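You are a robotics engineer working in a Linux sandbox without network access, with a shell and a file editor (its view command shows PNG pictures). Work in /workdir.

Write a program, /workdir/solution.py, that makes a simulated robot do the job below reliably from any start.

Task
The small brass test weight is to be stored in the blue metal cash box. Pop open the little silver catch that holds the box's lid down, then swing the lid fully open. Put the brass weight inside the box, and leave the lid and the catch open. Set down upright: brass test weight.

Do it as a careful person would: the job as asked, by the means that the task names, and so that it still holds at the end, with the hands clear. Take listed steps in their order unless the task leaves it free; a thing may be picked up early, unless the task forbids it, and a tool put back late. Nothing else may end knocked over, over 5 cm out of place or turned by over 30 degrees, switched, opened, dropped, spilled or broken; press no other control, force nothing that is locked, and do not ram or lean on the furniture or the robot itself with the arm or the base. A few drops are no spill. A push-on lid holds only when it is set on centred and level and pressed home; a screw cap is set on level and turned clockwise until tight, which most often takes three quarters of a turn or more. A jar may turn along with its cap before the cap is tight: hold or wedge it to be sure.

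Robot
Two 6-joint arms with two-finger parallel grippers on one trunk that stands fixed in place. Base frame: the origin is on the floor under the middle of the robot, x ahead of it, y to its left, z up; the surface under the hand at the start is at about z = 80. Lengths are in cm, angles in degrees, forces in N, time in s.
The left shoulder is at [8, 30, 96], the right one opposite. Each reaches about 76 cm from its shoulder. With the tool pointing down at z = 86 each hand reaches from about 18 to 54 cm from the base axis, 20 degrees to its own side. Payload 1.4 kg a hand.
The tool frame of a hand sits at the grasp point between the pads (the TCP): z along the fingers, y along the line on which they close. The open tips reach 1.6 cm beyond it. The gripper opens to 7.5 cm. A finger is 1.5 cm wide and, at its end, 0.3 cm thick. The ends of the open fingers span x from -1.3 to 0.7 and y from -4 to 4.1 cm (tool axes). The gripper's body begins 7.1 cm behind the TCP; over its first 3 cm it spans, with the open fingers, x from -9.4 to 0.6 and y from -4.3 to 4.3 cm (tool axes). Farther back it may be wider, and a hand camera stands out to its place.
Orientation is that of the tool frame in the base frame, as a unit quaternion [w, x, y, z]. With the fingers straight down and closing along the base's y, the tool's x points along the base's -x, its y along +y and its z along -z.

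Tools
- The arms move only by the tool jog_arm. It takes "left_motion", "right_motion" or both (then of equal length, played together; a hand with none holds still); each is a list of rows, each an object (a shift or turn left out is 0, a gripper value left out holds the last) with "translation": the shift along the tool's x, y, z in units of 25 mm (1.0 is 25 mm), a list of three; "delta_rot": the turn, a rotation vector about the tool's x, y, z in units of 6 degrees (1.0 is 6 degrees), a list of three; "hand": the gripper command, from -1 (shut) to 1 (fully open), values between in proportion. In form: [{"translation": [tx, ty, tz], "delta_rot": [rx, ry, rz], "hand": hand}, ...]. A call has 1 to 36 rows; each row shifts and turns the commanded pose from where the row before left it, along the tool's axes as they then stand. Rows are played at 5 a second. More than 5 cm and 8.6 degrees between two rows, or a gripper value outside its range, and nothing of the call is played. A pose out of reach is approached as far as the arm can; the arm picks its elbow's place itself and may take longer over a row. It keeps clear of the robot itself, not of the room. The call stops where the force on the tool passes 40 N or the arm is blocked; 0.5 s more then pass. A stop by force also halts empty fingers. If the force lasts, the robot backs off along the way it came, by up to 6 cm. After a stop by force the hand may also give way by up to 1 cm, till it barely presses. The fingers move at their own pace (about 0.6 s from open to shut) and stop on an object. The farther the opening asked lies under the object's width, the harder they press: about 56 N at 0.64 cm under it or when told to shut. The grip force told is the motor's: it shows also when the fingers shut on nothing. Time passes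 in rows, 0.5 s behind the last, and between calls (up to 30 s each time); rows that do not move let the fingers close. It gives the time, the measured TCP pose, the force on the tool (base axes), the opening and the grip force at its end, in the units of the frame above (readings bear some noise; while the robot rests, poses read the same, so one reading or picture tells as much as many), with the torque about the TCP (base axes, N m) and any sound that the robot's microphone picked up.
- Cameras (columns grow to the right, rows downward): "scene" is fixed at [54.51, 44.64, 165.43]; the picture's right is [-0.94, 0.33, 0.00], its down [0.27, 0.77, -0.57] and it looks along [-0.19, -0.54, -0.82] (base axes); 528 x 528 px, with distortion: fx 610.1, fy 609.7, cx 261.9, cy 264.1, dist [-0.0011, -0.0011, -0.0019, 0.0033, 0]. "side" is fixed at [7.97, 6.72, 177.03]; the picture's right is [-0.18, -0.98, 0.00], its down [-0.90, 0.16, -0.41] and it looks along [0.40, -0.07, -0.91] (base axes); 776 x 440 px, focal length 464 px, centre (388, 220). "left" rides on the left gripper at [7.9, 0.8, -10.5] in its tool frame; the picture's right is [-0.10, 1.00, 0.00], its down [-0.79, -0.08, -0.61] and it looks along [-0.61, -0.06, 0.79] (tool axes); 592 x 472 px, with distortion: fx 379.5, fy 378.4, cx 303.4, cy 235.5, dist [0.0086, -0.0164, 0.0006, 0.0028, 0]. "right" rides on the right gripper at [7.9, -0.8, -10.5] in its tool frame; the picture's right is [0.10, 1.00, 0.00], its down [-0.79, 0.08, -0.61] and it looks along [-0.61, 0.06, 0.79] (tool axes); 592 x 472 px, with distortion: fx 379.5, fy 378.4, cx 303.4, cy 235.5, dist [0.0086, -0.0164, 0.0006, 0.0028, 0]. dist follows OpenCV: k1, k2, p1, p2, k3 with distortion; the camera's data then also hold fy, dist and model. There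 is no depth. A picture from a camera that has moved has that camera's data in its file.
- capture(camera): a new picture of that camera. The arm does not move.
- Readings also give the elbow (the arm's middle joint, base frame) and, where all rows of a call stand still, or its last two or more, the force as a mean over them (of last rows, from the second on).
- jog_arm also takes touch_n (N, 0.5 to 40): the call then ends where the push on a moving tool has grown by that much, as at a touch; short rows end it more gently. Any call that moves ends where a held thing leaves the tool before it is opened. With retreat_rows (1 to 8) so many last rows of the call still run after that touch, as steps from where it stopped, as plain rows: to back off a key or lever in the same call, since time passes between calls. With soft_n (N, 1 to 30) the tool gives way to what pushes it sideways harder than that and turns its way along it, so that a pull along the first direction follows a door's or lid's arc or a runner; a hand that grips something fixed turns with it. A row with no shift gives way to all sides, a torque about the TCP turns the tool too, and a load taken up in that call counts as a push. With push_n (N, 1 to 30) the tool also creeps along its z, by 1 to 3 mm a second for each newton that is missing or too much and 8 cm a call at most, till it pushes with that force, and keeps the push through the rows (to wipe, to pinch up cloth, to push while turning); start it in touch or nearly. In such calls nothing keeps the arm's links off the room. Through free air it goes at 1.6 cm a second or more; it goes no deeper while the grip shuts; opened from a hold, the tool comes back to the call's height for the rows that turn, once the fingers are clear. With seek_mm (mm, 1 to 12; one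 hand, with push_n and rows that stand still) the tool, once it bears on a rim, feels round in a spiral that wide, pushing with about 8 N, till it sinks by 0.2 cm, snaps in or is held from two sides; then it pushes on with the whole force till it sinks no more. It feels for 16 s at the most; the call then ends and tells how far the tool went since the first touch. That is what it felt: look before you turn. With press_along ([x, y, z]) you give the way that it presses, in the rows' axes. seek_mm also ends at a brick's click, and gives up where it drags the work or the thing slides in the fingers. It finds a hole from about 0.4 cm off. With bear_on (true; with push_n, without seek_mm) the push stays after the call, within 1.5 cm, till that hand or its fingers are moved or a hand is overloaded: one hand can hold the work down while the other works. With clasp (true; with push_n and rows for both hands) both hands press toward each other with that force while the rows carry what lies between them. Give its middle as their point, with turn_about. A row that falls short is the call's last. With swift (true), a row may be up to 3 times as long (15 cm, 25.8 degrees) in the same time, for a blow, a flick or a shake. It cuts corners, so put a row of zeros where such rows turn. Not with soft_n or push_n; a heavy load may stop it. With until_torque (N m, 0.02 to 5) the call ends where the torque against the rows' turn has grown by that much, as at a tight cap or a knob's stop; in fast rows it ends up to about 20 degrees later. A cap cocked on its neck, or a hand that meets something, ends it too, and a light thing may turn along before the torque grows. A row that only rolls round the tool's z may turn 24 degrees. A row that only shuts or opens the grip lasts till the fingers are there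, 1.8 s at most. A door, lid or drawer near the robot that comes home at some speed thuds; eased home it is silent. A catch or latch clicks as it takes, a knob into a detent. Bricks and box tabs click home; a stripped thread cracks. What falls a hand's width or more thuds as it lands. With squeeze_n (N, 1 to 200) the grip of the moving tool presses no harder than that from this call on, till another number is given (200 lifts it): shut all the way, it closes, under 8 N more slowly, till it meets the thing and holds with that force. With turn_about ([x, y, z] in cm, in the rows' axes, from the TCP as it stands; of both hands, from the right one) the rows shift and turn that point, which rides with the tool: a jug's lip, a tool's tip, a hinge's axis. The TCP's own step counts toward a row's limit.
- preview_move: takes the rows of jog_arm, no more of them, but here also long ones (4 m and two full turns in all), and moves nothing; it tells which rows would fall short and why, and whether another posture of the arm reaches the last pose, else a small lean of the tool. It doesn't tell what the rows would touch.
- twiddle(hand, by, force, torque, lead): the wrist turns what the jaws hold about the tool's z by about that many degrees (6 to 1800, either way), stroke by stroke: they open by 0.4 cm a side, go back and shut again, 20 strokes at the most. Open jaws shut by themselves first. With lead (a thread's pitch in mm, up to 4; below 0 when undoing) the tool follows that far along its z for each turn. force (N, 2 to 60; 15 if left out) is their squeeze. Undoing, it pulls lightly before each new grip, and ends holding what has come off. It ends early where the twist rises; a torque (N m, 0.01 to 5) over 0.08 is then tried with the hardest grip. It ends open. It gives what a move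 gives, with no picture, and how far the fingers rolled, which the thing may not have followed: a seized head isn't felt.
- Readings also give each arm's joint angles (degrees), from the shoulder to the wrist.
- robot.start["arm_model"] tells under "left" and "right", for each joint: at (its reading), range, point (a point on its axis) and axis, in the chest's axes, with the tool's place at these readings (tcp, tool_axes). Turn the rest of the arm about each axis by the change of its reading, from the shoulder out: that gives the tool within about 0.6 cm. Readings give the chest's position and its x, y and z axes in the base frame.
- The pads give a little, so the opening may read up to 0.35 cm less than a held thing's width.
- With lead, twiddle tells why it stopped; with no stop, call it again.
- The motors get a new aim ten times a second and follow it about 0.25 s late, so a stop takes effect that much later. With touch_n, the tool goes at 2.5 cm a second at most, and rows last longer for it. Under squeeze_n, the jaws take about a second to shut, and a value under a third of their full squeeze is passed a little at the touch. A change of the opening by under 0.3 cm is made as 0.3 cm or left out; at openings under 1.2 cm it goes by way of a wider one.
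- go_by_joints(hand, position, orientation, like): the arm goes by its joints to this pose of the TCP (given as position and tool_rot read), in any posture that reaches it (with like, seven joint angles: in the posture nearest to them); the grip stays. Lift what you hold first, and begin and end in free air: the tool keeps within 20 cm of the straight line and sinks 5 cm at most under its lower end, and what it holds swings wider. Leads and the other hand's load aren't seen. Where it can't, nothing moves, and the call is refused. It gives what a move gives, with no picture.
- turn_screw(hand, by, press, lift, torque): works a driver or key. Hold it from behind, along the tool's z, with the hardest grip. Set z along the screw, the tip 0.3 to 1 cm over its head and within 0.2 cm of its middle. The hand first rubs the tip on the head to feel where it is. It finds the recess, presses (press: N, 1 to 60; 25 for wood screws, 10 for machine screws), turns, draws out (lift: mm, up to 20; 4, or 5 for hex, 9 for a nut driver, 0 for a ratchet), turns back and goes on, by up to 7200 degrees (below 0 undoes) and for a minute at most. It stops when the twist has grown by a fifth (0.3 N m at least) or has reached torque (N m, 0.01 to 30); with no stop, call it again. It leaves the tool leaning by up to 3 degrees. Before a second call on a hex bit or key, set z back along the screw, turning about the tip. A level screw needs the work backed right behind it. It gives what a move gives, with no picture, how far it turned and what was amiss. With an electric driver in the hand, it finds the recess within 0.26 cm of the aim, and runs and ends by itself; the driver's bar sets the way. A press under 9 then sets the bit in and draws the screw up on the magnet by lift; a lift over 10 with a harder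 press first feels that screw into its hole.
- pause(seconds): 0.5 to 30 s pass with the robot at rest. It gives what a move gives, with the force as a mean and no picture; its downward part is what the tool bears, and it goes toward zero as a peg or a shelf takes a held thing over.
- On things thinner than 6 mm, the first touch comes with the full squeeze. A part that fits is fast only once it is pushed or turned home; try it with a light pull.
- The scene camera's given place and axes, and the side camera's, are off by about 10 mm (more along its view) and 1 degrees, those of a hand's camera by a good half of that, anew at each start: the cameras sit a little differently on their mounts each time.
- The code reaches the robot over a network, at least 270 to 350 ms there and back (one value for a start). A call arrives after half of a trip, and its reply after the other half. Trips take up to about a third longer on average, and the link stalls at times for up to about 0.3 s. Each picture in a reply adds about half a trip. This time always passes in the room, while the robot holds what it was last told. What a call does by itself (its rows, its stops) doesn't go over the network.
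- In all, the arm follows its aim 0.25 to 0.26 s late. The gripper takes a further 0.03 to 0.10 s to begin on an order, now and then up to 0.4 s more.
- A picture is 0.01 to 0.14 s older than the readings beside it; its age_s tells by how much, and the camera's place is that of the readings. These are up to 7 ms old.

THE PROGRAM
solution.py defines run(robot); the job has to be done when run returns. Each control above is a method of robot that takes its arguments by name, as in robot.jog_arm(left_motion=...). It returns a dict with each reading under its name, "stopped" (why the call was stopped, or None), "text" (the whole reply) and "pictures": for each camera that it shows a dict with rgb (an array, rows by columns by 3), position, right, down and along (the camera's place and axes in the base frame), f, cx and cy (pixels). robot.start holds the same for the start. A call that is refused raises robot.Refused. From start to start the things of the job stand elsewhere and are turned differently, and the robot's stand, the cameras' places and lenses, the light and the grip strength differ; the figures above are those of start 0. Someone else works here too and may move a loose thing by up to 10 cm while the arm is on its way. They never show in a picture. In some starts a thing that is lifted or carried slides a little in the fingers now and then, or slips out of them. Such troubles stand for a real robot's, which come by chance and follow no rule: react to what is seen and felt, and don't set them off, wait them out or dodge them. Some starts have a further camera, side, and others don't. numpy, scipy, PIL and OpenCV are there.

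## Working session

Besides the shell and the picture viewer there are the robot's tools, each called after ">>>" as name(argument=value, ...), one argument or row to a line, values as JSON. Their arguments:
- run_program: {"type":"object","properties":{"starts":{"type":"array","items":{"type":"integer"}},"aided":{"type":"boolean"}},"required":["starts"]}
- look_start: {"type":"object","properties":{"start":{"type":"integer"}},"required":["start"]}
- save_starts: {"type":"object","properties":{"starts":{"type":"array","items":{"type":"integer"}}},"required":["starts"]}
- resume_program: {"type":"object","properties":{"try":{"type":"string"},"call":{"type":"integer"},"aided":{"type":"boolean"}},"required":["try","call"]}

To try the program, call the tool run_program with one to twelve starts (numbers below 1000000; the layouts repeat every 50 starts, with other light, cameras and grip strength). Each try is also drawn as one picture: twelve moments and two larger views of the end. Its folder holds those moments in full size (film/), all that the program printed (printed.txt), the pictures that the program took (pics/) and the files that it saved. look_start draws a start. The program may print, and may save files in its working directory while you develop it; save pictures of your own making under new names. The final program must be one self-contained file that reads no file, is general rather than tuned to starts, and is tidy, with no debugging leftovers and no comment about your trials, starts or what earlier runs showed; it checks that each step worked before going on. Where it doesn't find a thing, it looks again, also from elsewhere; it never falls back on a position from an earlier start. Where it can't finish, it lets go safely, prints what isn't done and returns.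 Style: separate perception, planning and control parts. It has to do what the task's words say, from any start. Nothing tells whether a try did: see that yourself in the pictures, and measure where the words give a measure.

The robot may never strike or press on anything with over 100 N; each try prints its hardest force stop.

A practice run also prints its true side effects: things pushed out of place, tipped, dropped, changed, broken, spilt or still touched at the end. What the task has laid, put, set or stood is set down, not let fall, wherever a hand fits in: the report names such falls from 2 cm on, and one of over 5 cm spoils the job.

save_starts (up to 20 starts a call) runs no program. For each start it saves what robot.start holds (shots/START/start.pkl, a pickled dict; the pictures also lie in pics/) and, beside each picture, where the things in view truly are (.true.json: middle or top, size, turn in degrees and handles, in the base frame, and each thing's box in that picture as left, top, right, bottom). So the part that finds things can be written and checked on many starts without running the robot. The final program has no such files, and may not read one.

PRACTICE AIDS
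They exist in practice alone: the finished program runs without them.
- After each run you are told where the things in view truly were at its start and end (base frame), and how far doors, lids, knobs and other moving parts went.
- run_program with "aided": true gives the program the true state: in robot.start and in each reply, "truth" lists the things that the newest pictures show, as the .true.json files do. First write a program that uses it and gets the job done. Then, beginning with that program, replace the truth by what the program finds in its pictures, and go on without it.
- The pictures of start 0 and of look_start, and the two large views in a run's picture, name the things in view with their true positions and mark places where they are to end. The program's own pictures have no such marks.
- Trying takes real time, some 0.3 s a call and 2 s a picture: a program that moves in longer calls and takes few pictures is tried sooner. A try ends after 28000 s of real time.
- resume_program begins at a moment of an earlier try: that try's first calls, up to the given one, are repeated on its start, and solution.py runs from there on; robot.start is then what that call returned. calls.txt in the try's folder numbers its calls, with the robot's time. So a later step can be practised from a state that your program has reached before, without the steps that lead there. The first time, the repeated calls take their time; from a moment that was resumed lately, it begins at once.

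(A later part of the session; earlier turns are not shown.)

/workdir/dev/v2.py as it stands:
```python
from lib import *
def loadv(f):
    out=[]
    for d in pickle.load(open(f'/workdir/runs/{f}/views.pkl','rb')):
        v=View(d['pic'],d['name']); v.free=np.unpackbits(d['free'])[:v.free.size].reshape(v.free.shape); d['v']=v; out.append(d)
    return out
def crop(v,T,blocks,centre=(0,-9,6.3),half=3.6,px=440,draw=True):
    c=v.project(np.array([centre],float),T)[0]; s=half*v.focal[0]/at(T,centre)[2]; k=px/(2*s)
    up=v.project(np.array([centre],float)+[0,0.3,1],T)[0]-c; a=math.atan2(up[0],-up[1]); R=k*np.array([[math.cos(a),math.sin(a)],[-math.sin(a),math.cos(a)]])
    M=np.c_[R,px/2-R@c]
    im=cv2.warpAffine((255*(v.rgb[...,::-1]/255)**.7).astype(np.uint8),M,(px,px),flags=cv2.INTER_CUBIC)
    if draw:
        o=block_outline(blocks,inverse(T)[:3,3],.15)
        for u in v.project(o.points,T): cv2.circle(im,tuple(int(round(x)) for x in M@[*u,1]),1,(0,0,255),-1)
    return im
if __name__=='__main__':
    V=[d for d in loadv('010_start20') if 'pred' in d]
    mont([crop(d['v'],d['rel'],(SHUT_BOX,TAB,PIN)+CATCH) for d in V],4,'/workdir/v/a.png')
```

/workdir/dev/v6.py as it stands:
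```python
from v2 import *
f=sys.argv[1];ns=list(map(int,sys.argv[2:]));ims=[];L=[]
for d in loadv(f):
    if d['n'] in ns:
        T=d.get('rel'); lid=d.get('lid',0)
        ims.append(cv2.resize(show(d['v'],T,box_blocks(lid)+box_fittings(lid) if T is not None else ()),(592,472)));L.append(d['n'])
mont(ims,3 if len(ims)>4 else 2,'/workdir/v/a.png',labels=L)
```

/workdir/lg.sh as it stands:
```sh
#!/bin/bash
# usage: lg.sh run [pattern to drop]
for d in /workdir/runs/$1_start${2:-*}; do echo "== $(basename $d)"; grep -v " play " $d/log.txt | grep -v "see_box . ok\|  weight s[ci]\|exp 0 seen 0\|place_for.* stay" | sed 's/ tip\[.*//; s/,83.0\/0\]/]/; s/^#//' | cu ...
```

```bash
cd /workdir; ./lg.sh 016 24;  ./lg.sh 016 36 | grep -v find_box; tail -75 runs/016_start24/log.txt | head -60 | cut -c1-160
```

```text
== 016_start24
10 find_box True [ 60.02 -12.2  156.78] lid0.0 edge49.5 home[0.0,0] T[c0.0 l-0.0 b60.6,-11.5,157.0 w72.9,4.8]
41 read_catch exp 45 seen 50 (12.4) asp2.0 -> 50 T[c50.6 l-0.0 b60.6,-11.5,157.0 w72.9,4.8]
41 push_catch left -2.6 35-40
65 read_catch exp 80 seen 80 (12.2) asp2.0 -> 80 T[c78.9 l-0.0 b60.5,-11.5,158.0 w72.9,4.8]
65 push_catch left -2.2 75-80
90 swing left w0.8 legs1 -0.1 T[c79.0 l105.0 b60.4,-11.4,157.0 w72.9,4.8]
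92 open_lid 105.0 home[0.4,-1] T[c79.0 l105.0 b60.4,-11.4,157.0 w72.9,4.8]
95 find_box True [ 60.23 -11.72 156.81] lid105.0 edge49.5 home[0.4,-0] T[c79.0 l105.0 b60.4,-11.4,157.0 w72.9,4.8]
100  weight left 0.67 [73.93  3.99 82.49] up1
102  weight left 0.83 [73.35  4.24 82.88] up1
115 pick_up l p-60K -3.9 [72.82  4.6 ] w3.79 strain[ 0.02 -1.78 -2.21 -4.58 -0.18 -0.06] T[c79.0 l105.0 b60.4,-11.4,157.0 w67.4,6.8,90.2/4]
116  load 0.76 shift[-0.8   0.06 -0.24] turn[-0.   -1.18  0.  ] T[c79.0 l105.0 b60.4,-11.4,157.0 w67.4,6.8,90.2/4]
    heard: thud
117 PRINT A step failed: the left arm was stopped: stopped in row 12 (left hand): the held thing left the tool; the commanded pose is now the measured
121 find_box True [ 60.18 -11.76 156.89] lid105.0 edge49.5 home[0.4,-0] T[c79.0 l105.0 b60.4,-11.4,157.0 w56.9,-9.0,83.3/0]
124 find_box True [ 60.16 -11.73 157.05] lid105.0 edge49.5 home[0.5,-0] T[c79.0 l105.0 b60.3,-11.4,157.0 w56.8,-9.0,83.3/0]
126 open_lid 105.0 home[0.5,-0] T[c79.0 l105.0 b60.3,-11.4,157.0 w56.8,-9.0,83.3/0]
129 find_box True [ 60.17 -11.76 157.08] lid105.0 edge49.5 home[0.5,-0] T[c79.0 l105.0 b60.3,-11.4,157.0 w56.8,-9.0,83.3/0]
137  weight right 0.91 [58.86 -9.86 82.7 ] up1
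139  weight right 0.89 [58.61 -8.62 83.84] up1
154 pick_up r p-24 -0.4 [56.61 -9.53] w3.44 strain[-0.12 -3.    3.5  -5.    0.18 -0.6 ] T[c79.1 l105.0 b60.3,-11.4,157.0 w56.7,-8.3,88.2/3]
155  load 0.87 shift[ 0.62  0.07 -0.45] turn[-0.  -0.3 -0. ] T[c79.1 l105.0 b60.3,-11.4,157.0 w56.7,-8.3,88.2/3]
161 see_box r BAD s0.41 c0.29 d0.55 sur2.0 box[ 60.66 -11.68 157.38] lid105.0
162  load 0.84 shift[ 0.45  0.08 -0.58] turn[ 0.   -0.26 -0.  ] T[c79.1 l105.0 b60.3,-11.4,157.0 w54.8,-9.7,88.0/5]
176  weight right 0.83 [56.41 -9.95 82.83] up1
176 put_down r p-24 -1.7 [ 56.03 -10.01] T[c79.1 l105.0 b60.3,-11.4,157.0 w54.6,-10.3,83.3/0]
178 PRINT A step failed: the right arm was stopped: stopped in row 24 (right hand): the arm was blocked; the commanded pose is now the measured one. T
184 find_box True [ 61.41  -9.99 157.3 ] lid105.0 edge49.5 home[2.1,-0] T[c79.3 l96.4 b60.3,-11.6,157.0 w54.6,-10.7,83.3/0]
188 find_box True [ 61.38 -10.05 157.28] lid105.0 edge49.5 home[2.1,-0] T[c79.3 l96.4 b60.3,-11.6,157.0 w54.6,-10.7,83.3/0]
190 open_lid 105.0 home[2.1,-0] T[c79.3 l96.4 b60.3,-11.6,157.0 w54.6,-10.7,83.3/0]
191 PRINT The weight stands in the open box. T[c79.3 l96.4 b60.3,-11.6,157.0 w54.6,-10.7,83.3/0]
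END calls 191 t437.7 cpu145 real724 T[c79.3 l96.4 b60.3,-11.6,157.0 w54.6,-10.7,83.3/0]
== 016_start36
38 read_catch exp 40 seen 4 (11.5) asp1.9 -> 4 T[c4.2 l-0.0 b62.4,-0.8,52.0 w53.8,34.0]
38 push_catch right -2.9 37-40
58 read_catch exp 5 seen 6 (10.0) asp1.9 -> 6 T[c7.6 l-0.0 b62.4,-0.8,52.0 w53.8,34.0]
58 push_catch right -4.3 27-40
58 PRINT A step failed: the catch does not follow. T[c7.6 l-0.0 b62.4,-0.8,52.0 w53.8,34.0]
70 read_catch exp 6 seen 8 (10.9) asp2.0 -> 8 T[c7.6 l-0.0 b62.4,-0.8,52.0 w53.8,34.0]
93 read_catch exp 8 seen 10 (10.2) asp2.0 -> 10 T[c10.3 l-0.0 b62.4,-0.8,52.0 w53.8,34.0]
93 push_catch right -2.5 40-40
112 read_catch exp 11 seen 16 (11.2) asp1.9 -> 16 T[c15.1 l-0.0 b62.4,-0.8,52.0 w53.8,34.0]
112 push_catch right -2.3 40-40
134 read_catch exp 16 seen 18 (12.4) asp1.9 -> 18 T[c18.8 l-0.0 b62.4,-0.8,52.0 w53.8,34.0]
134 push_catch right -2.2 40-40
134 PRINT A step failed: the catch does not follow. T[c18.8 l-0.0 b62.4,-0.8,52.0 w53.8,34.0]
146 read_catch exp 18 seen 22 (2.7) asp1.0 -> 18 T[c18.8 l-0.0 b62.4,-0.8,52.0 w53.8,34.0]
169 read_catch exp 19 seen 24 (3.1) asp1.0 -> 24 T[c26.0 l-0.0 b62.4,-0.8,52.0 w53.8,34.0]
169 push_catch right -1.9 40-40
199 read_catch exp 29 seen 80 (13.8) asp2.0 -> 80 T[c80.0 l-0.0 b62.4,-0.8,52.0 w53.8,34.0]
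199 push_catch right -2.3 80-80
199 place_for_lid ([-0.7, 2.5], -9) right
219 swing right w0.0 legs1 -0.0 T[c80.0 l-0.0 b60.5,0.3,43.0 w53.8,34.0]
226 drag_box home[2.3,10] T[c80.0 l-0.0 b60.5,0.3,43.0 w53.8,34.0]
260 swing right w0.0 legs2 -1.1 T[c80.0 l105.0 b60.6,0.4,43.0 w53.8,34.0]
262 open_lid 105.0 home[2.1,9] T[c80.0 l105.0 b60.6,0.4,43.0 w53.8,34.0]
273  weight left 0.98 [53.99 33.91 83.18] up1
275  weight left 0.96 [53.97 33.48 83.  ] up1
286 pick_up l p18 -0.1 [53.95 34.4 ] w3.85 strain[-0.02 -1.94 -1.15 -0.58  2.3  -0.  ] T[c80.0 l105.0 b60.6,0.4,43.0 w53.0,32.0,89.7/1]
287  load 0.97 shift[-0.22 -0.03 -0.08] turn[-0.   -3.25 -0.  ] T[c80.0 l105.0 b60.6,0.4,43.0 w53.0,32.0,89.7/1]
292  load 0.97 shift[-0.3  -0.04  0.01] turn[-0.   -2.17  0.  ] T[c80.0 l105.0 b60.6,0.4,43.0 w46.5,16.9,90.1/1]
309  weight left 0.99 [46.09 14.65 83.14] up1
309 put_down l p18 -0.2 [46.25 14.74] T[c80.0 l105.0 b60.6,0.4,43.0 w46.0,14.6]
313  weight right 0.94 [46.69 14.72 82.68] up1
315  weight right 0.93 [46.8  14.53 83.  ] up1
327 pick_up r p-30 -0.3 [46.09 14.65] w3.82 strain[-0.05 -1.58 -0.82 -2.29  0.11 -0.1 ] T[c80.0 l105.0 b60.6,0.4,43.0 w43.6,11.9,88.8/1]
328  load 0.89 shift[0.66 0.01 0.66] turn[-0.    1.94 -0.  ] T[c80.0 l105.0 b60.6,0.4,43.0 w43.5,11.8,88.7/1]
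332  load 0.76 shift[0.65 0.02 0.66] turn[ 0.    1.59 -0.  ] T[c80.0 l105.0 b60.6,0.4,43.0 w55.4,-4.4,92.4/8]
347  weight right 0.90 [57.51 -3.51 82.72] up1
347 put_down r p-30 -1.2 [56.81 -3.86] T[c80.0 l105.0 b60.6,0.4,43.0 w56.5,-3.9,83.3/0]
348 PRINT The weight stands in the open box. T[c80.0 l105.0 b60.6,0.4,43.0 w56.5,-3.9,83.3/0]
END calls 348 t679.4 cpu175 real1023 T[c80.0 l105.0 b60.6,0.4,43.0 w56.5,-3.9,83.3/0]
#118 play l tip[ 4.7  -0.81 15.28] lag[ 1.63 -0.6  -4.04] w0.0 T[c79.0 l105.0 b60.4,-11.4,157.0 w56.9,-9.0,83.3/0]
#119 play l tip[ 6.61 -5.84  7.88] lag[ 2.86 -0.8  -3.73] w0.0 T[c79.0 l105.0 b60.4,-11.4,157.0 w56.9,-9.0,83.3/0]
#121 find_box True [ 60.18 -11.76 156.89] lid105.0 edge49.5 home[0.4,-0] T[c79.0 l105.0 b60.4,-11.4,157.0 w56.9,-9.0,83.3/0]
#122 play l tip[ 50.52 -37.7   24.48] lag[ 0.49 -0.44  3.24] w0.0 T[c79.0 l105.0 b60.3,-11.4,157.0 w56.8,-9.0,83.3/0]
#124 find_box True [ 60.16 -11.73 157.05] lid105.0 edge49.5 home[0.5,-0] T[c79.0 l105.0 b60.3,-11.4,157.0 w56.8,-9.0,83.3/0]
#126  weight scene 0.77 [57.02 -9.8  83.1 ] up1
#126  weight side 0.91 [56.49 -9.47 82.93] up1
#126 open_lid 105.0 home[0.5,-0] T[c79.0 l105.0 b60.3,-11.4,157.0 w56.8,-9.0,83.3/0]
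#127 play l tip[ 50.26 -37.69  24.25] lag[ 0.68 -0.57  3.02] w0.0 T[c79.0 l105.0 b60.3,-11.4,157.0 w56.8,-9.0,83.3/0]
#129 find_box True [ 60.17 -11.76 157.08] lid105.0 edge49.5 home[0.5,-0] T[c79.0 l105.0 b60.3,-11.4,157.0 w56.8,-9.0,83.3/0]
#131  weight scene 0.77 [57.05 -9.88 83.05] up1
#131  weight side 0.91 [56.61 -9.53 83.34] up1
#132 play l tip[ 50.36 -37.73  24.33] lag[ 0.81 -0.58  3.09] w0.0 T[c79.0 l105.0 b60.3,-11.4,157.0 w56.8,-9.0,83.3/0]
#133 play r tip[17.73  0.13 24.45] lag[ 0.05  0.31 -0.17] w7.5 T[c79.0 l105.0 b60.3,-11.4,157.0 w56.8,-9.0,83.3/0]
#134 see_box r ok s0.71 c0.67 d0.87 sur2.9 box[ 60.66 -11.68 157.38] lid105.0
#135 play r tip[18.06  0.19 25.59] lag[ 0.08  0.31 -0.18] w7.5 T[c79.0 l105.0 b60.3,-11.4,157.0 w56.8,-9.0,83.3/0]
#136 play r tip[ 4.09 -0.61 11.88] lag[0.35 0.08 0.13] w7.5 T[c79.0 l105.0 b60.3,-11.4,157.0 w56.8,-9.0,83.3/0]
#137  weight right 0.91 [58.86 -9.86 82.7 ] up1
#138 play r tip[ 2.94 -0.14  2.1 ] lag[-0.52 -0.39  1.27] w7.5 T[c79.0 l105.0 b60.3,-11.4,157.0 w56.8,-9.0,83.3/0]
#139  weight right 0.89 [58.61 -8.62 83.84] up1
#140 play r tip[ 2.95 -0.43  1.94] lag[-1.11  0.63  2.54] w7.48 T[c79.0 l105.0 b60.3,-11.4,157.0 w56.8,-9.0,83.3/0]
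#141 play r tip[ 3.23 -1.62  2.09] lag[-1.17  0.36  2.78] w7.48 T[c79.0 l105.0 b60.3,-11.4,157.0 w56.8,-9.0,83.3/0]
#142 play r tip[ 3.27 -1.6   1.97] lag[-1.88 -0.26  3.78] w7.48 T[c79.0 l105.0 b60.3,-11.4,157.0 w56.8,-9.0,83.3/0]
#143 play r tip[ 3.3  -1.55  1.99] lag[-2.08 -0.47  3.83] w7.48 T[c79.0 l105.0 b60.3,-11.4,157.0 w56.8,-9.0,83.3/0]
#144 play r tip[ 3.37 -2.5   1.9 ] lag[-2.   -1.36  3.74] w3.44 T[c79.1 l105.0 b60.3,-11.4,157.0 w56.9,-8.2,83.4/0]
#145 play r tip[ 3.19 -1.65  1.9 ] lag[-0.67 -1.24  0.57] w3.44 T[c79.1 l105.0 b60.3,-11.4,157.0 w56.6,-8.4,83.4/1]
#146 play r tip[ 3.82 -1.72  2.1 ] lag[-1.42 -1.88  0.8 ] w3.44 T[c79.1 l105.0 b60.3,-11.4,157.0 w56.2,-8.6,83.4/2]
#147 play r tip[4.58 0.03 1.87] lag[-0.45 -0.8   1.02] w3.44 T[c79.1 l105.0 b60.3,-11.4,157.0 w54.9,-9.2,83.6/6]
#148 play r tip[4.94 0.27 1.7 ] lag[-0.27  0.4   0.62] w3.44 T[c79.1 l105.0 b60.3,-11.4,157.0 w54.0,-8.6,83.7/8]
#149 play r tip[ 3.93 -1.63  3.46] lag[-1.21 -1.29  2.34] w3.44 T[c79.1 l105.0 b60.3,-11.4,157.0 w54.5,-7.7,83.6/6]
#150 play r tip[ 2.8  -1.57  6.6 ] lag[ 0.14  0.2  -1.79] w3.44 T[c79.1 l105.0 b60.3,-11.4,157.0 w56.7,-8.8,87.9/2]
#151 play r tip[ 3.38 -2.48  7.12] lag[ 0.15 -0.11 -5.11] w3.44 T[c79.1 l105.0 b60.3,-11.4,157.0 w56.5,-7.8,88.4/3]
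#152 play r tip[ 2.85 -1.84  6.99] lag[ 0.23 -0.15 -5.24] w3.44 T[c79.1 l105.0 b60.3,-11.4,157.0 w56.7,-8.4,88.2/3]
#153 play r tip[ 2.98 -2.1   7.15] lag[-0.13  0.12 -5.09] w3.44 T[c79.1 l105.0 b60.3,-11.4,157.0 w56.8,-8.3,88.4/3]
#154 play r tip[ 3.05 -2.11  6.97] lag[ 0.05 -0.   -5.26] w3.44 T[c79.1 l105.0 b60.3,-11.4,157.0 w56.7,-8.3,88.2/3]
#154 pick_up r p-24 -0.4 [56.61 -9.53] w3.44 strain[-0.12 -3.    3.5  -5.    0.18 -0.6 ] T[c79.1 l105.0 b60.3,-11.4,157.0 w56.7,-8.3,88.2/3]
#155  load 0.87 shift[ 0.62  0.07 -0.45] turn[-0.  -0.3 -0. ] T[c79.1 l105.0 b60.3,-11.4,157.0 w56.7,-8.3,88.2/3]
#156 play r tip[5.11 0.18 8.08] lag[-0.99 -1.09 -3.55] w3.44 T[c79.1 l105.0 b60.3,-11.4,157.0 w54.2,-9.9,89.7/5]
#157 play r tip[ 5.1  -0.56  6.7 ] lag[-1.55 -1.27 -4.93] w3.44 T[c79.1 l105.0 b60.3,-11.4,157.0 w54.5,-9.5,88.3/5]
#158 play r tip[ 4.9  -0.51  6.56] lag[-1.22 -1.72 -5.08] w3.44 T[c79.1 l105.0 b60.3,-11.4,157.0 w54.6,-9.4,88.1/5]
#159 play r tip[ 4.74 -0.39  6.81] lag[-1.27 -1.71 -4.83] w3.44 T[c79.1 l105.0 b60.3,-11.4,157.0 w54.6,-9.5,88.4/5]
#160 play r tip[ 4.74 -0.4   6.42] lag[-1.62 -1.4  -5.22] w3.44 T[c79.1 l105.0 b60.3,-11.4,157.0 w54.8,-9.7,88.0/5]
#161 see_box r BAD s0.41 c0.29 d0.55 sur2.0 box[ 60.66 -11.68 157.38] lid105.0
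#162  load 0.84 shift[ 0.45  0.08 -0.58] turn[ 0.   -0.26 -0.  ] T[c79.1 l105.0 b60.3,-11.4,157.0 w54.8,-9.7,88.0/5]
#163 play r tip[ 5.03 -0.62  6.85] lag[-0.63 -1.4  -2.22] w3.44 T[c79.1 l105.0 b60.3,-11.4,157.0 w54.6,-9.5,88.4/5]
#164 play r tip[ 4.51 -0.32  4.84] lag[-0.56 -1.05 -1.33] w3.44 T[c79.1 l105.0 b60.3,-11.4,157.0 w54.9,-9.7,86.4/6]
#165 play r tip[4.31 0.02 2.45] lag[-0.4  -0.57 -1.29] w3.44 T[c79.1 l105.0 b60.3,-11.4,157.0 w55.0,-10.2,84.1/7]
#166 play r tip[ 4.57 -0.09  1.93] lag[-0.69 -0.19 -2.03] w3.44 T[c79.1 l105.0 b60.3,-11.4,157.0 w54.9,-10.2,83.6/8]
#167 play r tip[ 4.63 -0.15  1.94] lag[-0.59 -0.29 -2.02] w3.44 T[c79.1 l105.0 b60.3,-11.4,157.0 w54.9,-10.2,83.6/8]
#168 play r tip[ 4.59 -0.05  1.94] lag[-0.39 -0.44 -2.01] w3.44 T[c79.1 l105.0 b60.3,-11.4,157.0 w54.9,-10.2,83.6/8]
#169 play r tip[ 4.59 -0.05  1.94] lag[-0.4  -0.44  0.34] w3.44 T[c79.1 l105.0 b60.3,-11.4,157.0 w54.9,-10.2,83.6/8]
#170 play r tip[ 4.59 -0.05  1.94] lag[-0.55 -0.57  0.74] w3.44 T[c79.1 l105.0 b60.3,-11.4,157.0 w54.9,-10.2,83.6/8]
#171 play r tip[ 4.59 -0.05  1.94] lag[-0.69 -0.7   1.14] w3.44 T[c79.1 l105.0 b60.3,-11.4,157.0 w54.9,-10.2,83.6/8]
#172 play r tip[ 4.59 -0.05  1.94] lag[-0.84 -0.82  1.54] w3.44 T[c79.1 l105.0 b60.3,-11.4,157.0 w54.9,-10.2,83.6/8]
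#173 play r tip[ 4.7  -0.04  1.98] lag[0.1  0.01 0.05] w3.44 T[c79.1 l105.0 b60.3,-11.4,157.0 w54.9,-10.2,83.6/8]
#174 play r tip[4.05 0.43 1.71] lag[-0.54  0.47 -0.22] w7.43 T[c79.1 l105.0 b60.3,-11.4,157.0 w54.6,-10.3,83.3/0]
#175 play r tip[5.89 0.03 8.22] lag[-0.72 -0.73 -3.41] w7.45 T[c79.1 l105.0 b60.3,-11.4,157.0 w54.6,-10.3,83.3/0]
#176  weight right 0.83 [56.41 -9.95 82.83] up1
#176 put_down r p-24 -1.7 [ 56.03 -10.01] T[c79.1 l105.0 b60.3,-11.4,157.0 w54.6,-10.3,83.3/0]
#177 play l tip[ 50.24 -38.04  24.25] lag[ 0.75 -0.73  2.99] w0.0 T[c79.1 l105.0 b60.3,-11.4,157.0 w54.6,-10.3,83.3/0]
```

```bash
cd /workdir/dev; grep -E "^#(9[89]|10[0-9]|11[0-7]) " ../runs/016_start24/log.txt | sed 's/c79.0 l105.0 b60.4,-11.4,157.0//' | cut -c1-150; python3 v6.py 016_start24 102 116 134 137 139 161; ls ../runs/016_start24/film
```

```text
#98 play l tip[ 49.84 -36.82  21.29] lag[-0.07 -0.24 -0.04] w7.5 T[ w72.9,4.8,83.0/0]
#99 play l tip[  0.06 -19.63  11.93] lag[0.27 0.01 0.69] w7.5 T[ w72.9,4.8,83.0/0]
#100  weight left 0.67 [73.93  3.99 82.49] up1
#101 play l tip[ -5.5  -19.64   3.68] lag[-0.32 -0.13  1.38] w7.5 T[ w72.9,4.8,83.0/0]
#102  weight left 0.83 [73.35  4.24 82.88] up1
#103 play l tip[ -6.32 -19.78   4.14] lag[ 0.21  0.26 -1.54] w7.5 T[ w72.9,4.8,83.0/0]
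#104 play l tip[ -6.77 -19.92   5.8 ] lag[-0.    0.21 -0.68] w7.5 T[ w72.9,4.8,83.0/0]
#105 play l tip[ -6.32 -19.96   4.62] lag[-0.45  0.1   1.71] w7.5 T[ w72.9,4.8,83.0/0]
#106 play l tip[ -6.24 -19.85   4.37] lag[ 0.12  0.15 -0.58] w7.5 T[ w72.9,4.8,83.0/0]
#107 play l tip[ -6.36 -19.91   4.34] lag[ 0.    0.09 -0.63] w3.79 T[ w72.9,4.8,83.1/0]
#108 play l tip[ -6.06 -19.89   4.32] lag[ 0.35  0.07 -0.72] w3.79 T[ w72.6,4.9,83.0/0]
#109 play l tip[ -5.45 -19.84   4.21] lag[-0.89  0.05  2.85] w3.79 T[ w72.1,5.1,83.1/0]
#110 play l tip[ -5.46 -19.77   4.14] lag[-1.58  0.05  4.36] w3.79 T[ w72.1,5.1,83.1/0]
#111 play l tip[ -5.45 -19.91   4.04] lag[-1.57 -0.04  4.27] w3.79 T[ w72.1,5.1,83.1/0]
#112 play l tip[ -5.01 -19.74   4.23] lag[-0.24 -0.04  1.34] w3.79 T[ w71.6,5.2,83.1/0]
#113 play l tip[ -2.84 -19.82   7.17] lag[ 0.83  0.03 -3.2 ] w3.79 T[ w69.5,6.0,85.6/1]
#114 play l tip[ -0.5  -19.43  11.2 ] lag[ 0.02  0.04 -1.57] w3.79 T[ w67.3,6.7,89.7/3]
#115 play l tip[ -0.51 -19.77  11.69] lag[ 0.    0.17 -1.1 ] w3.79 T[ w67.4,6.8,90.2/4]
#115 pick_up l p-60K -3.9 [72.82  4.6 ] w3.79 strain[ 0.02 -1.78 -2.21 -4.58 -0.18 -0.06] T[ w67.4,6.8,90.2/4]
#116  load 0.76 shift[-0.8   0.06 -0.24] turn[-0.   -1.18  0.  ] T[ w67.4,6.8,90.2/4]
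#117 PRINT A step failed: the left arm was stopped: stopped in row 12 (left hand): the held thing left the tool; the commanded pose is now the measure
00_0s.png
01_19s.png
02_58s.png
03_91s.png
04_115s.png
05_151s.png
06_193s.png
07_225s.png
08_264s.png
09_313s.png
10_389s.png
11_438s.png
```

View /workdir/v/a.png

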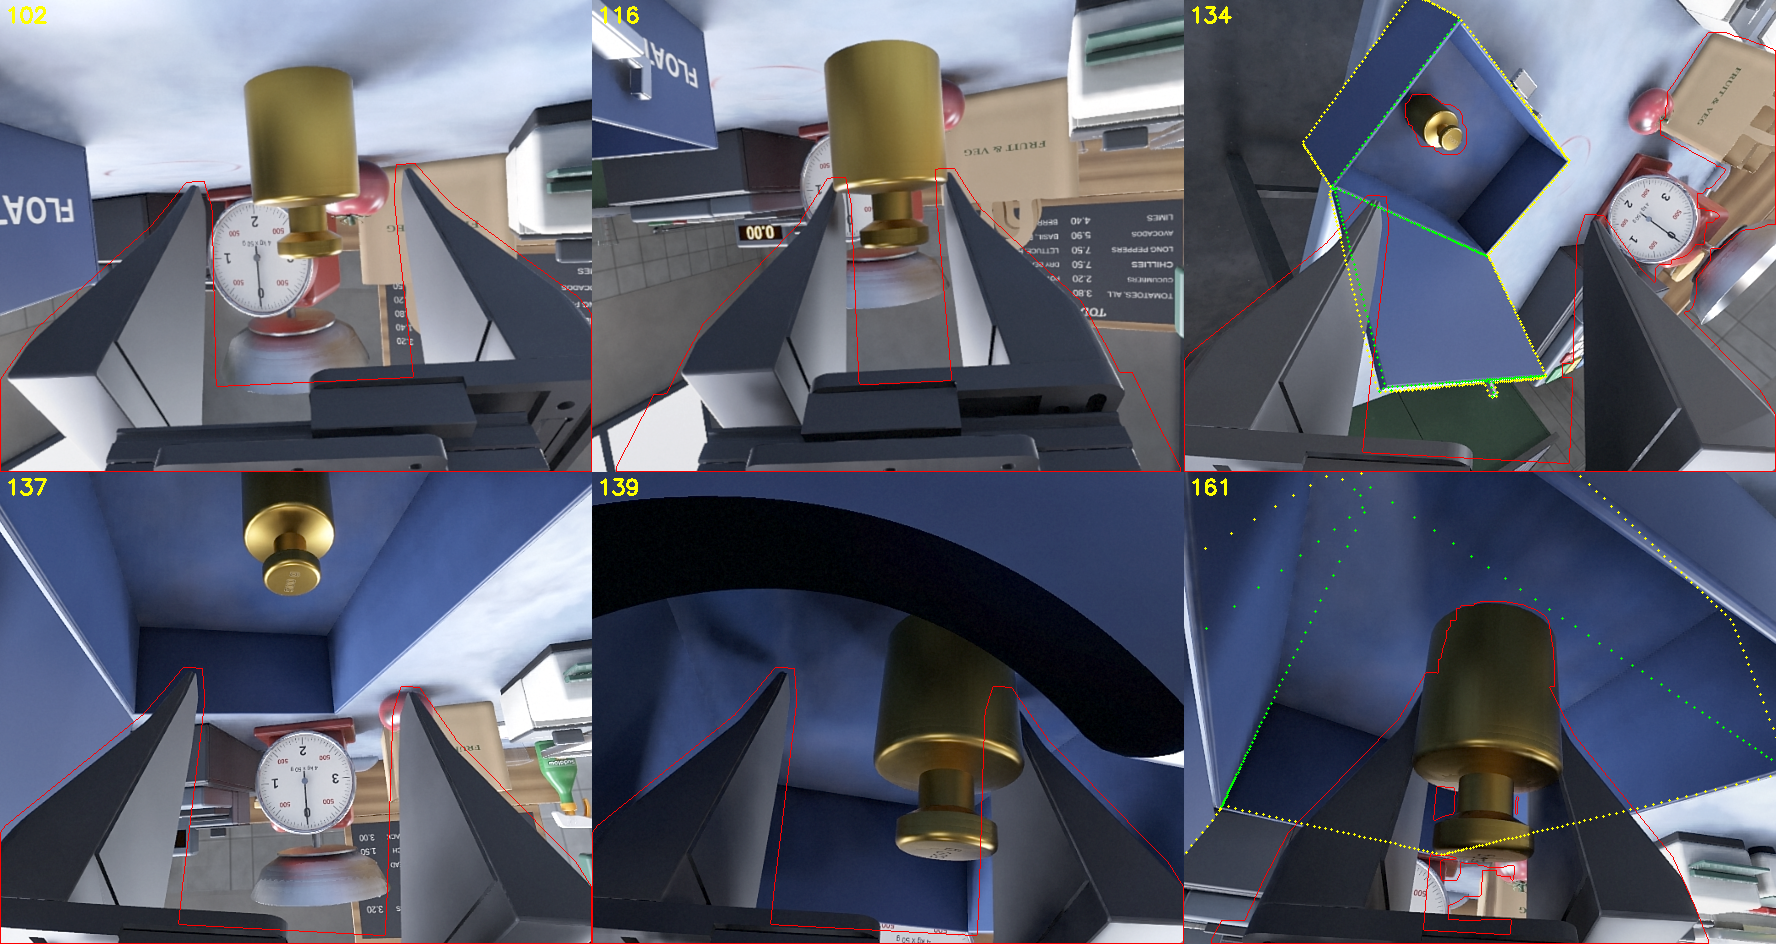

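View /workdir/runs/016_start24/film.png

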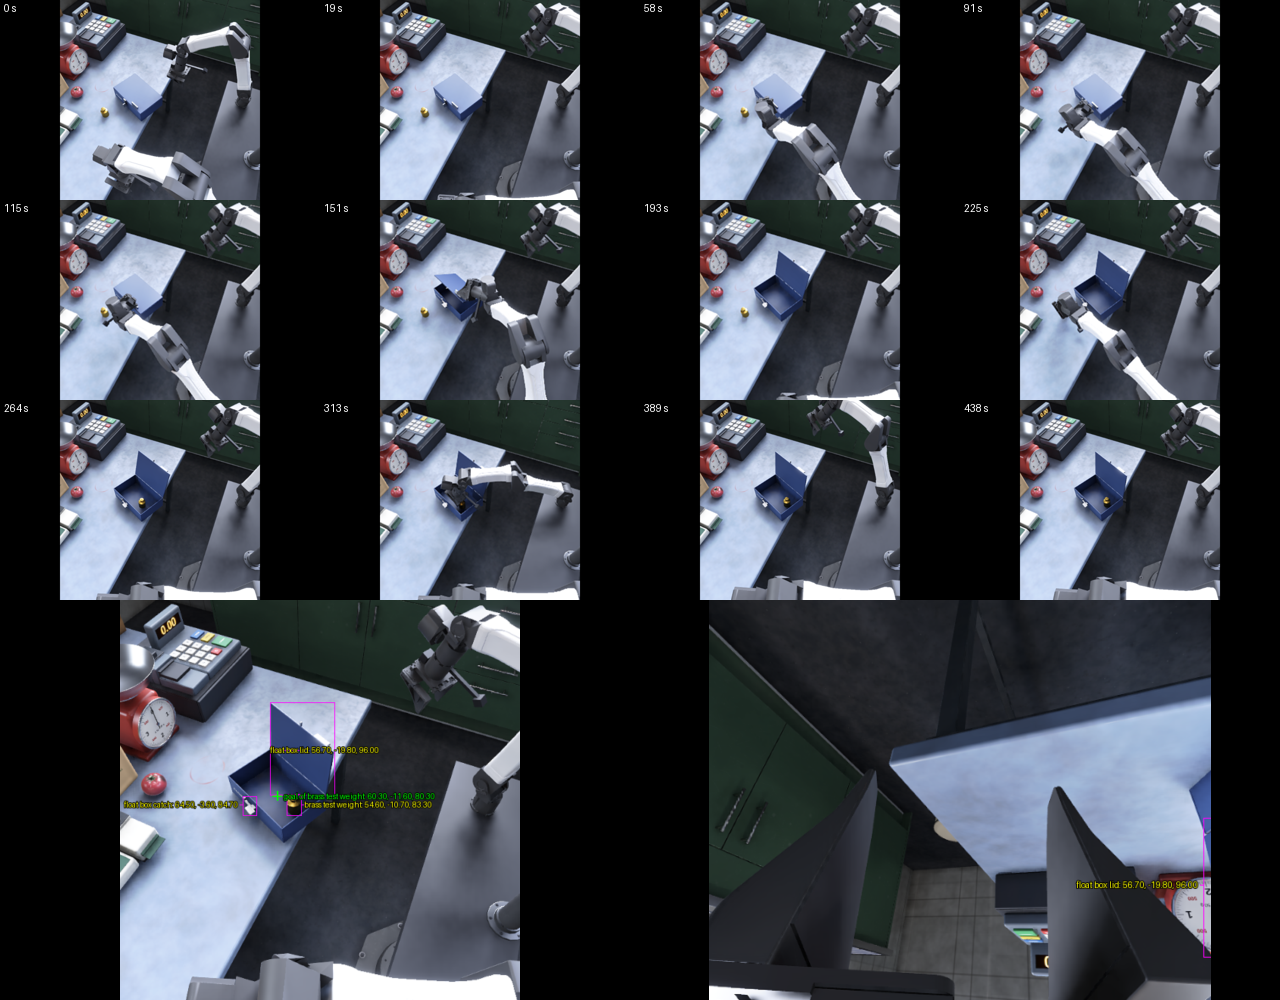

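```bash
cd /workdir && wc -l src/*.py && cat src/g_control.py
```

```text
   363 src/a_geometry.py
   674 src/b_perception.py
   204 src/c_planning.py
   118 src/d_catch.py
   255 src/e_lid.py
   232 src/f_weight.py
   161 src/g_control.py
   411 src/h_job.py
  2418 total


# ======================================================================================
# Control
# ======================================================================================

class Failed(Exception):
    """A step did not work."""


def read_pose(reply, side):
    w, x, y, z = reply[side + "_tool_rot"]
    return pose(Rotation.from_quat([x, y, z, w]).as_matrix(), reply[side + "_position"])


class Hand:
    """Moves one arm. Poses are true ones, as far as the tracker knows the errors of the readings.

    While it carries the weight, `grasp` is the tool's pose in the weight's frame.
    """

    # How far friction makes each joint trail its command as a rule, and how far it may be driven against a load.
    SLACK = np.array([0.22, 0.5, 0.4, 0.35, 0.45, 0.3])
    MOST_STRAIN = np.array([2.0, 3.0, 3.5, 5.0, 5.0, 6.0])

    def __init__(self, robot, side, tracker):
        self.robot, self.side, self.tracker, self.nominal = robot, side, tracker, tracker.arms[side]
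        self.read(robot.start)
        self.aim, self.opening, self.grasp, self.rest = self.joints.copy(), FULL_WIDTH, None, None
        self.slack, self.sag, self.strain = self.SLACK.copy(), np.zeros(6), np.zeros(6)

    def read(self, reply):
        self.joints, self.width = self.nominal.solve(read_pose(reply, self.side))[0], reply[self.side + "_width"]

    @property
    def arm(self):
        return self.tracker.arm(self.side)

    @property
    def pose(self):
        return self.arm.tool(self.joints)

    @property
    def offset(self):
        """What is added to the joints' commands for the arm's own weight and for its load."""
        return self.sag + self.strain

    def is_parked(self):
        return norm(self.joints - self.rest) < 6

    def lens(self):
        """A view that tells which part of the camera's picture the fingers leave free."""
        view = View(self.robot.start["pictures"][self.side], self.side)
        view.cover_hand(self.tracker.mounts[self.side], self.width)
        return view

    def play(self, joints, opening=None, **options):
        """Commands the joint vectors, one a row. Raises Failed where the robot stops the move."""
        limits = self.nominal.limits + (0.3, -0.3)
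        limits[2, 0] = self.nominal.straight + 4.0
        self.opening = self.opening if opening is None else opening
        rows, last = [], self.nominal.tool(self.aim)
        for q in np.clip(joints, limits[:, 0], limits[:, 1]):
            for T in line(last, self.nominal.tool(q), 4.8, 8.3):
                step, last = inverse(last) @ T, T
                rows.append({"translation": (step[:3, 3] / 2.5).tolist(), "hand": 2 * self.opening / FULL_WIDTH - 1,
                             "delta_rot": (rotation_vector(step[:3, :3]) / 6).tolist()})
            self.aim = q
        for first in range(0, len(rows), 36):
            reply = self.robot.jog_arm(**{self.side + "_motion": rows[first:first + 36]}, **options)
            self.read(reply)
            if reply["stopped"]:
                self.aim = self.joints + self.offset
                raise Failed(f"the {self.side} arm was stopped: {reply['stopped']}")

    def follow(self, poses, pace=3.5, loaded=False):
        """Goes along closely spaced poses, at most `pace` a row, gently at both ends.

        Where it ends tells of the load, or else of the joints' sag and friction.
        """
        path = np.r_[[self.joints], self.arm.solve(np.asarray(poses))[0]]
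        tools = self.nominal.tool(path)
        steps = inverse(tools[:-1]) @ tools[1:]
        effort = np.maximum(norm(steps[:, :3, 3]) / pace, norm(rotation_vector(steps[:, :3, :3])) / min(7.5, 3 * pace))
        effort = np.r_[0.0, np.cumsum(effort + 1e-6)]
        time = np.linspace(0, 1, math.ceil(1.35 * effort[-1]) + 1)
        marks = effort[-1] * (time - 0.3 * np.sin(2 * np.pi * time) / (2 * np.pi))
        path = np.stack([np.interp(marks, effort, joint) for joint in path.T], -1)
        lead, aims = self.lead(), []
        for before, q in zip(path, path[1:]):
            lead = np.clip(lead + 3 * (q - before), -self.slack, self.slack)
            aims.append(q + lead + self.offset)
        self.play(aims)
        error, way = path[-1] - self.joints, np.sign(lead) * (np.abs(lead) > 0.9 * self.slack)
        if loaded:
            self.strain = np.clip(self.strain + 0.7 * error, -self.MOST_STRAIN, self.MOST_STRAIN)
        else:
            self.sag += 0.25 * np.clip(error, -1, 1) * np.abs(way)
            if pace <= 1.5:
                self.slack = np.clip(self.slack + 0.3 * way * np.clip(error, -1, 1), 0.5 * self.SLACK, 2.5 * self.SLACK)

    def lead(self):
        """How far the command is ahead of each joint for its friction."""
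        return np.clip(self.aim - self.joints - self.offset, -self.slack, self.slack)

    def move(self, target, pace=1.5):
        self.follow(line(self.pose, target, 0.5), pace)

    def work(self, poses, stretch=3.0, pace=1.2, tolerance=0.25):
        """Goes along poses with a load, which it learns stretch by stretch, and presses on to the last one."""
        length = norm(np.diff(at(poses, TIP), axis=0)).sum()
        for part in np.array_split(poses, min(len(poses), math.ceil(length / stretch + 0.01))):
            self.follow(part, pace, True)
        for _ in range(3):
            if norm(self.miss(poses[-1])) > tolerance:
                self.follow(poses[-1:], pace, True)

    def aim_for(self, goal):
        """The command that brings the joints from rest to a goal near by."""
        error, lead = goal - self.joints, self.aim - self.joints - self.offset
        way = np.sign(error) * (np.abs(error) > 0.15)
        lead = np.where((way != 0) & (way * lead < 0.6 * self.slack), 0.6 * way * self.slack, lead)
        return goal + np.clip(lead, -3.5 * self.SLACK, 3.5 * self.SLACK) + self.offset

    def miss(self, target):
        return at(target, TIP) - at(self.pose, TIP)

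    def settle(self, target, tolerance=0.13, tries=5):
        """Works the fingertips onto a pose near by. Returns how far off they stay."""
        for _ in range(tries):
            if norm(self.miss(target)) < tolerance:
                break
            self.play([self.aim_for(self.arm.solve(target)[0])])
        return norm(self.miss(target))

    def push(self, start, way, length, give, step=0.4):
        """Goes along a line step by step, till its end or till the hand trails by `give`.

        Returns the poses passed, and how much of the length is left.
        """
        passed, side_step, lead = [self.pose], np.zeros(3), self.lead()
        travel, before = -self.miss(start) @ way, self.joints
        while True:
            gone = -self.miss(start) @ way
            if gone > length - 0.08 or travel - gone > give:
                return np.array(passed), length - gone
            if len(passed) > 1:
                side_step = np.clip(side_step + 0.5 * (self.miss(start) + gone * way), -0.6, 0.6)
            travel += np.clip(length - gone, 0.25, step)
            q = self.arm.solve(shifted(start, travel * way + side_step))[0]
            lead, before = np.clip(lead + 1.5 * (q - before), -self.slack, self.slack), q
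            self.play([q + lead + self.offset])
            passed.append(self.pose)

    def grip(self, opening, squeeze=200):
        self.play([self.aim] * 2, opening, squeeze_n=squeeze)

    def relax(self):
        """Stops pressing and bearing."""
        self.strain = np.zeros(6)
        self.play([self.joints + self.sag] * 2)
```

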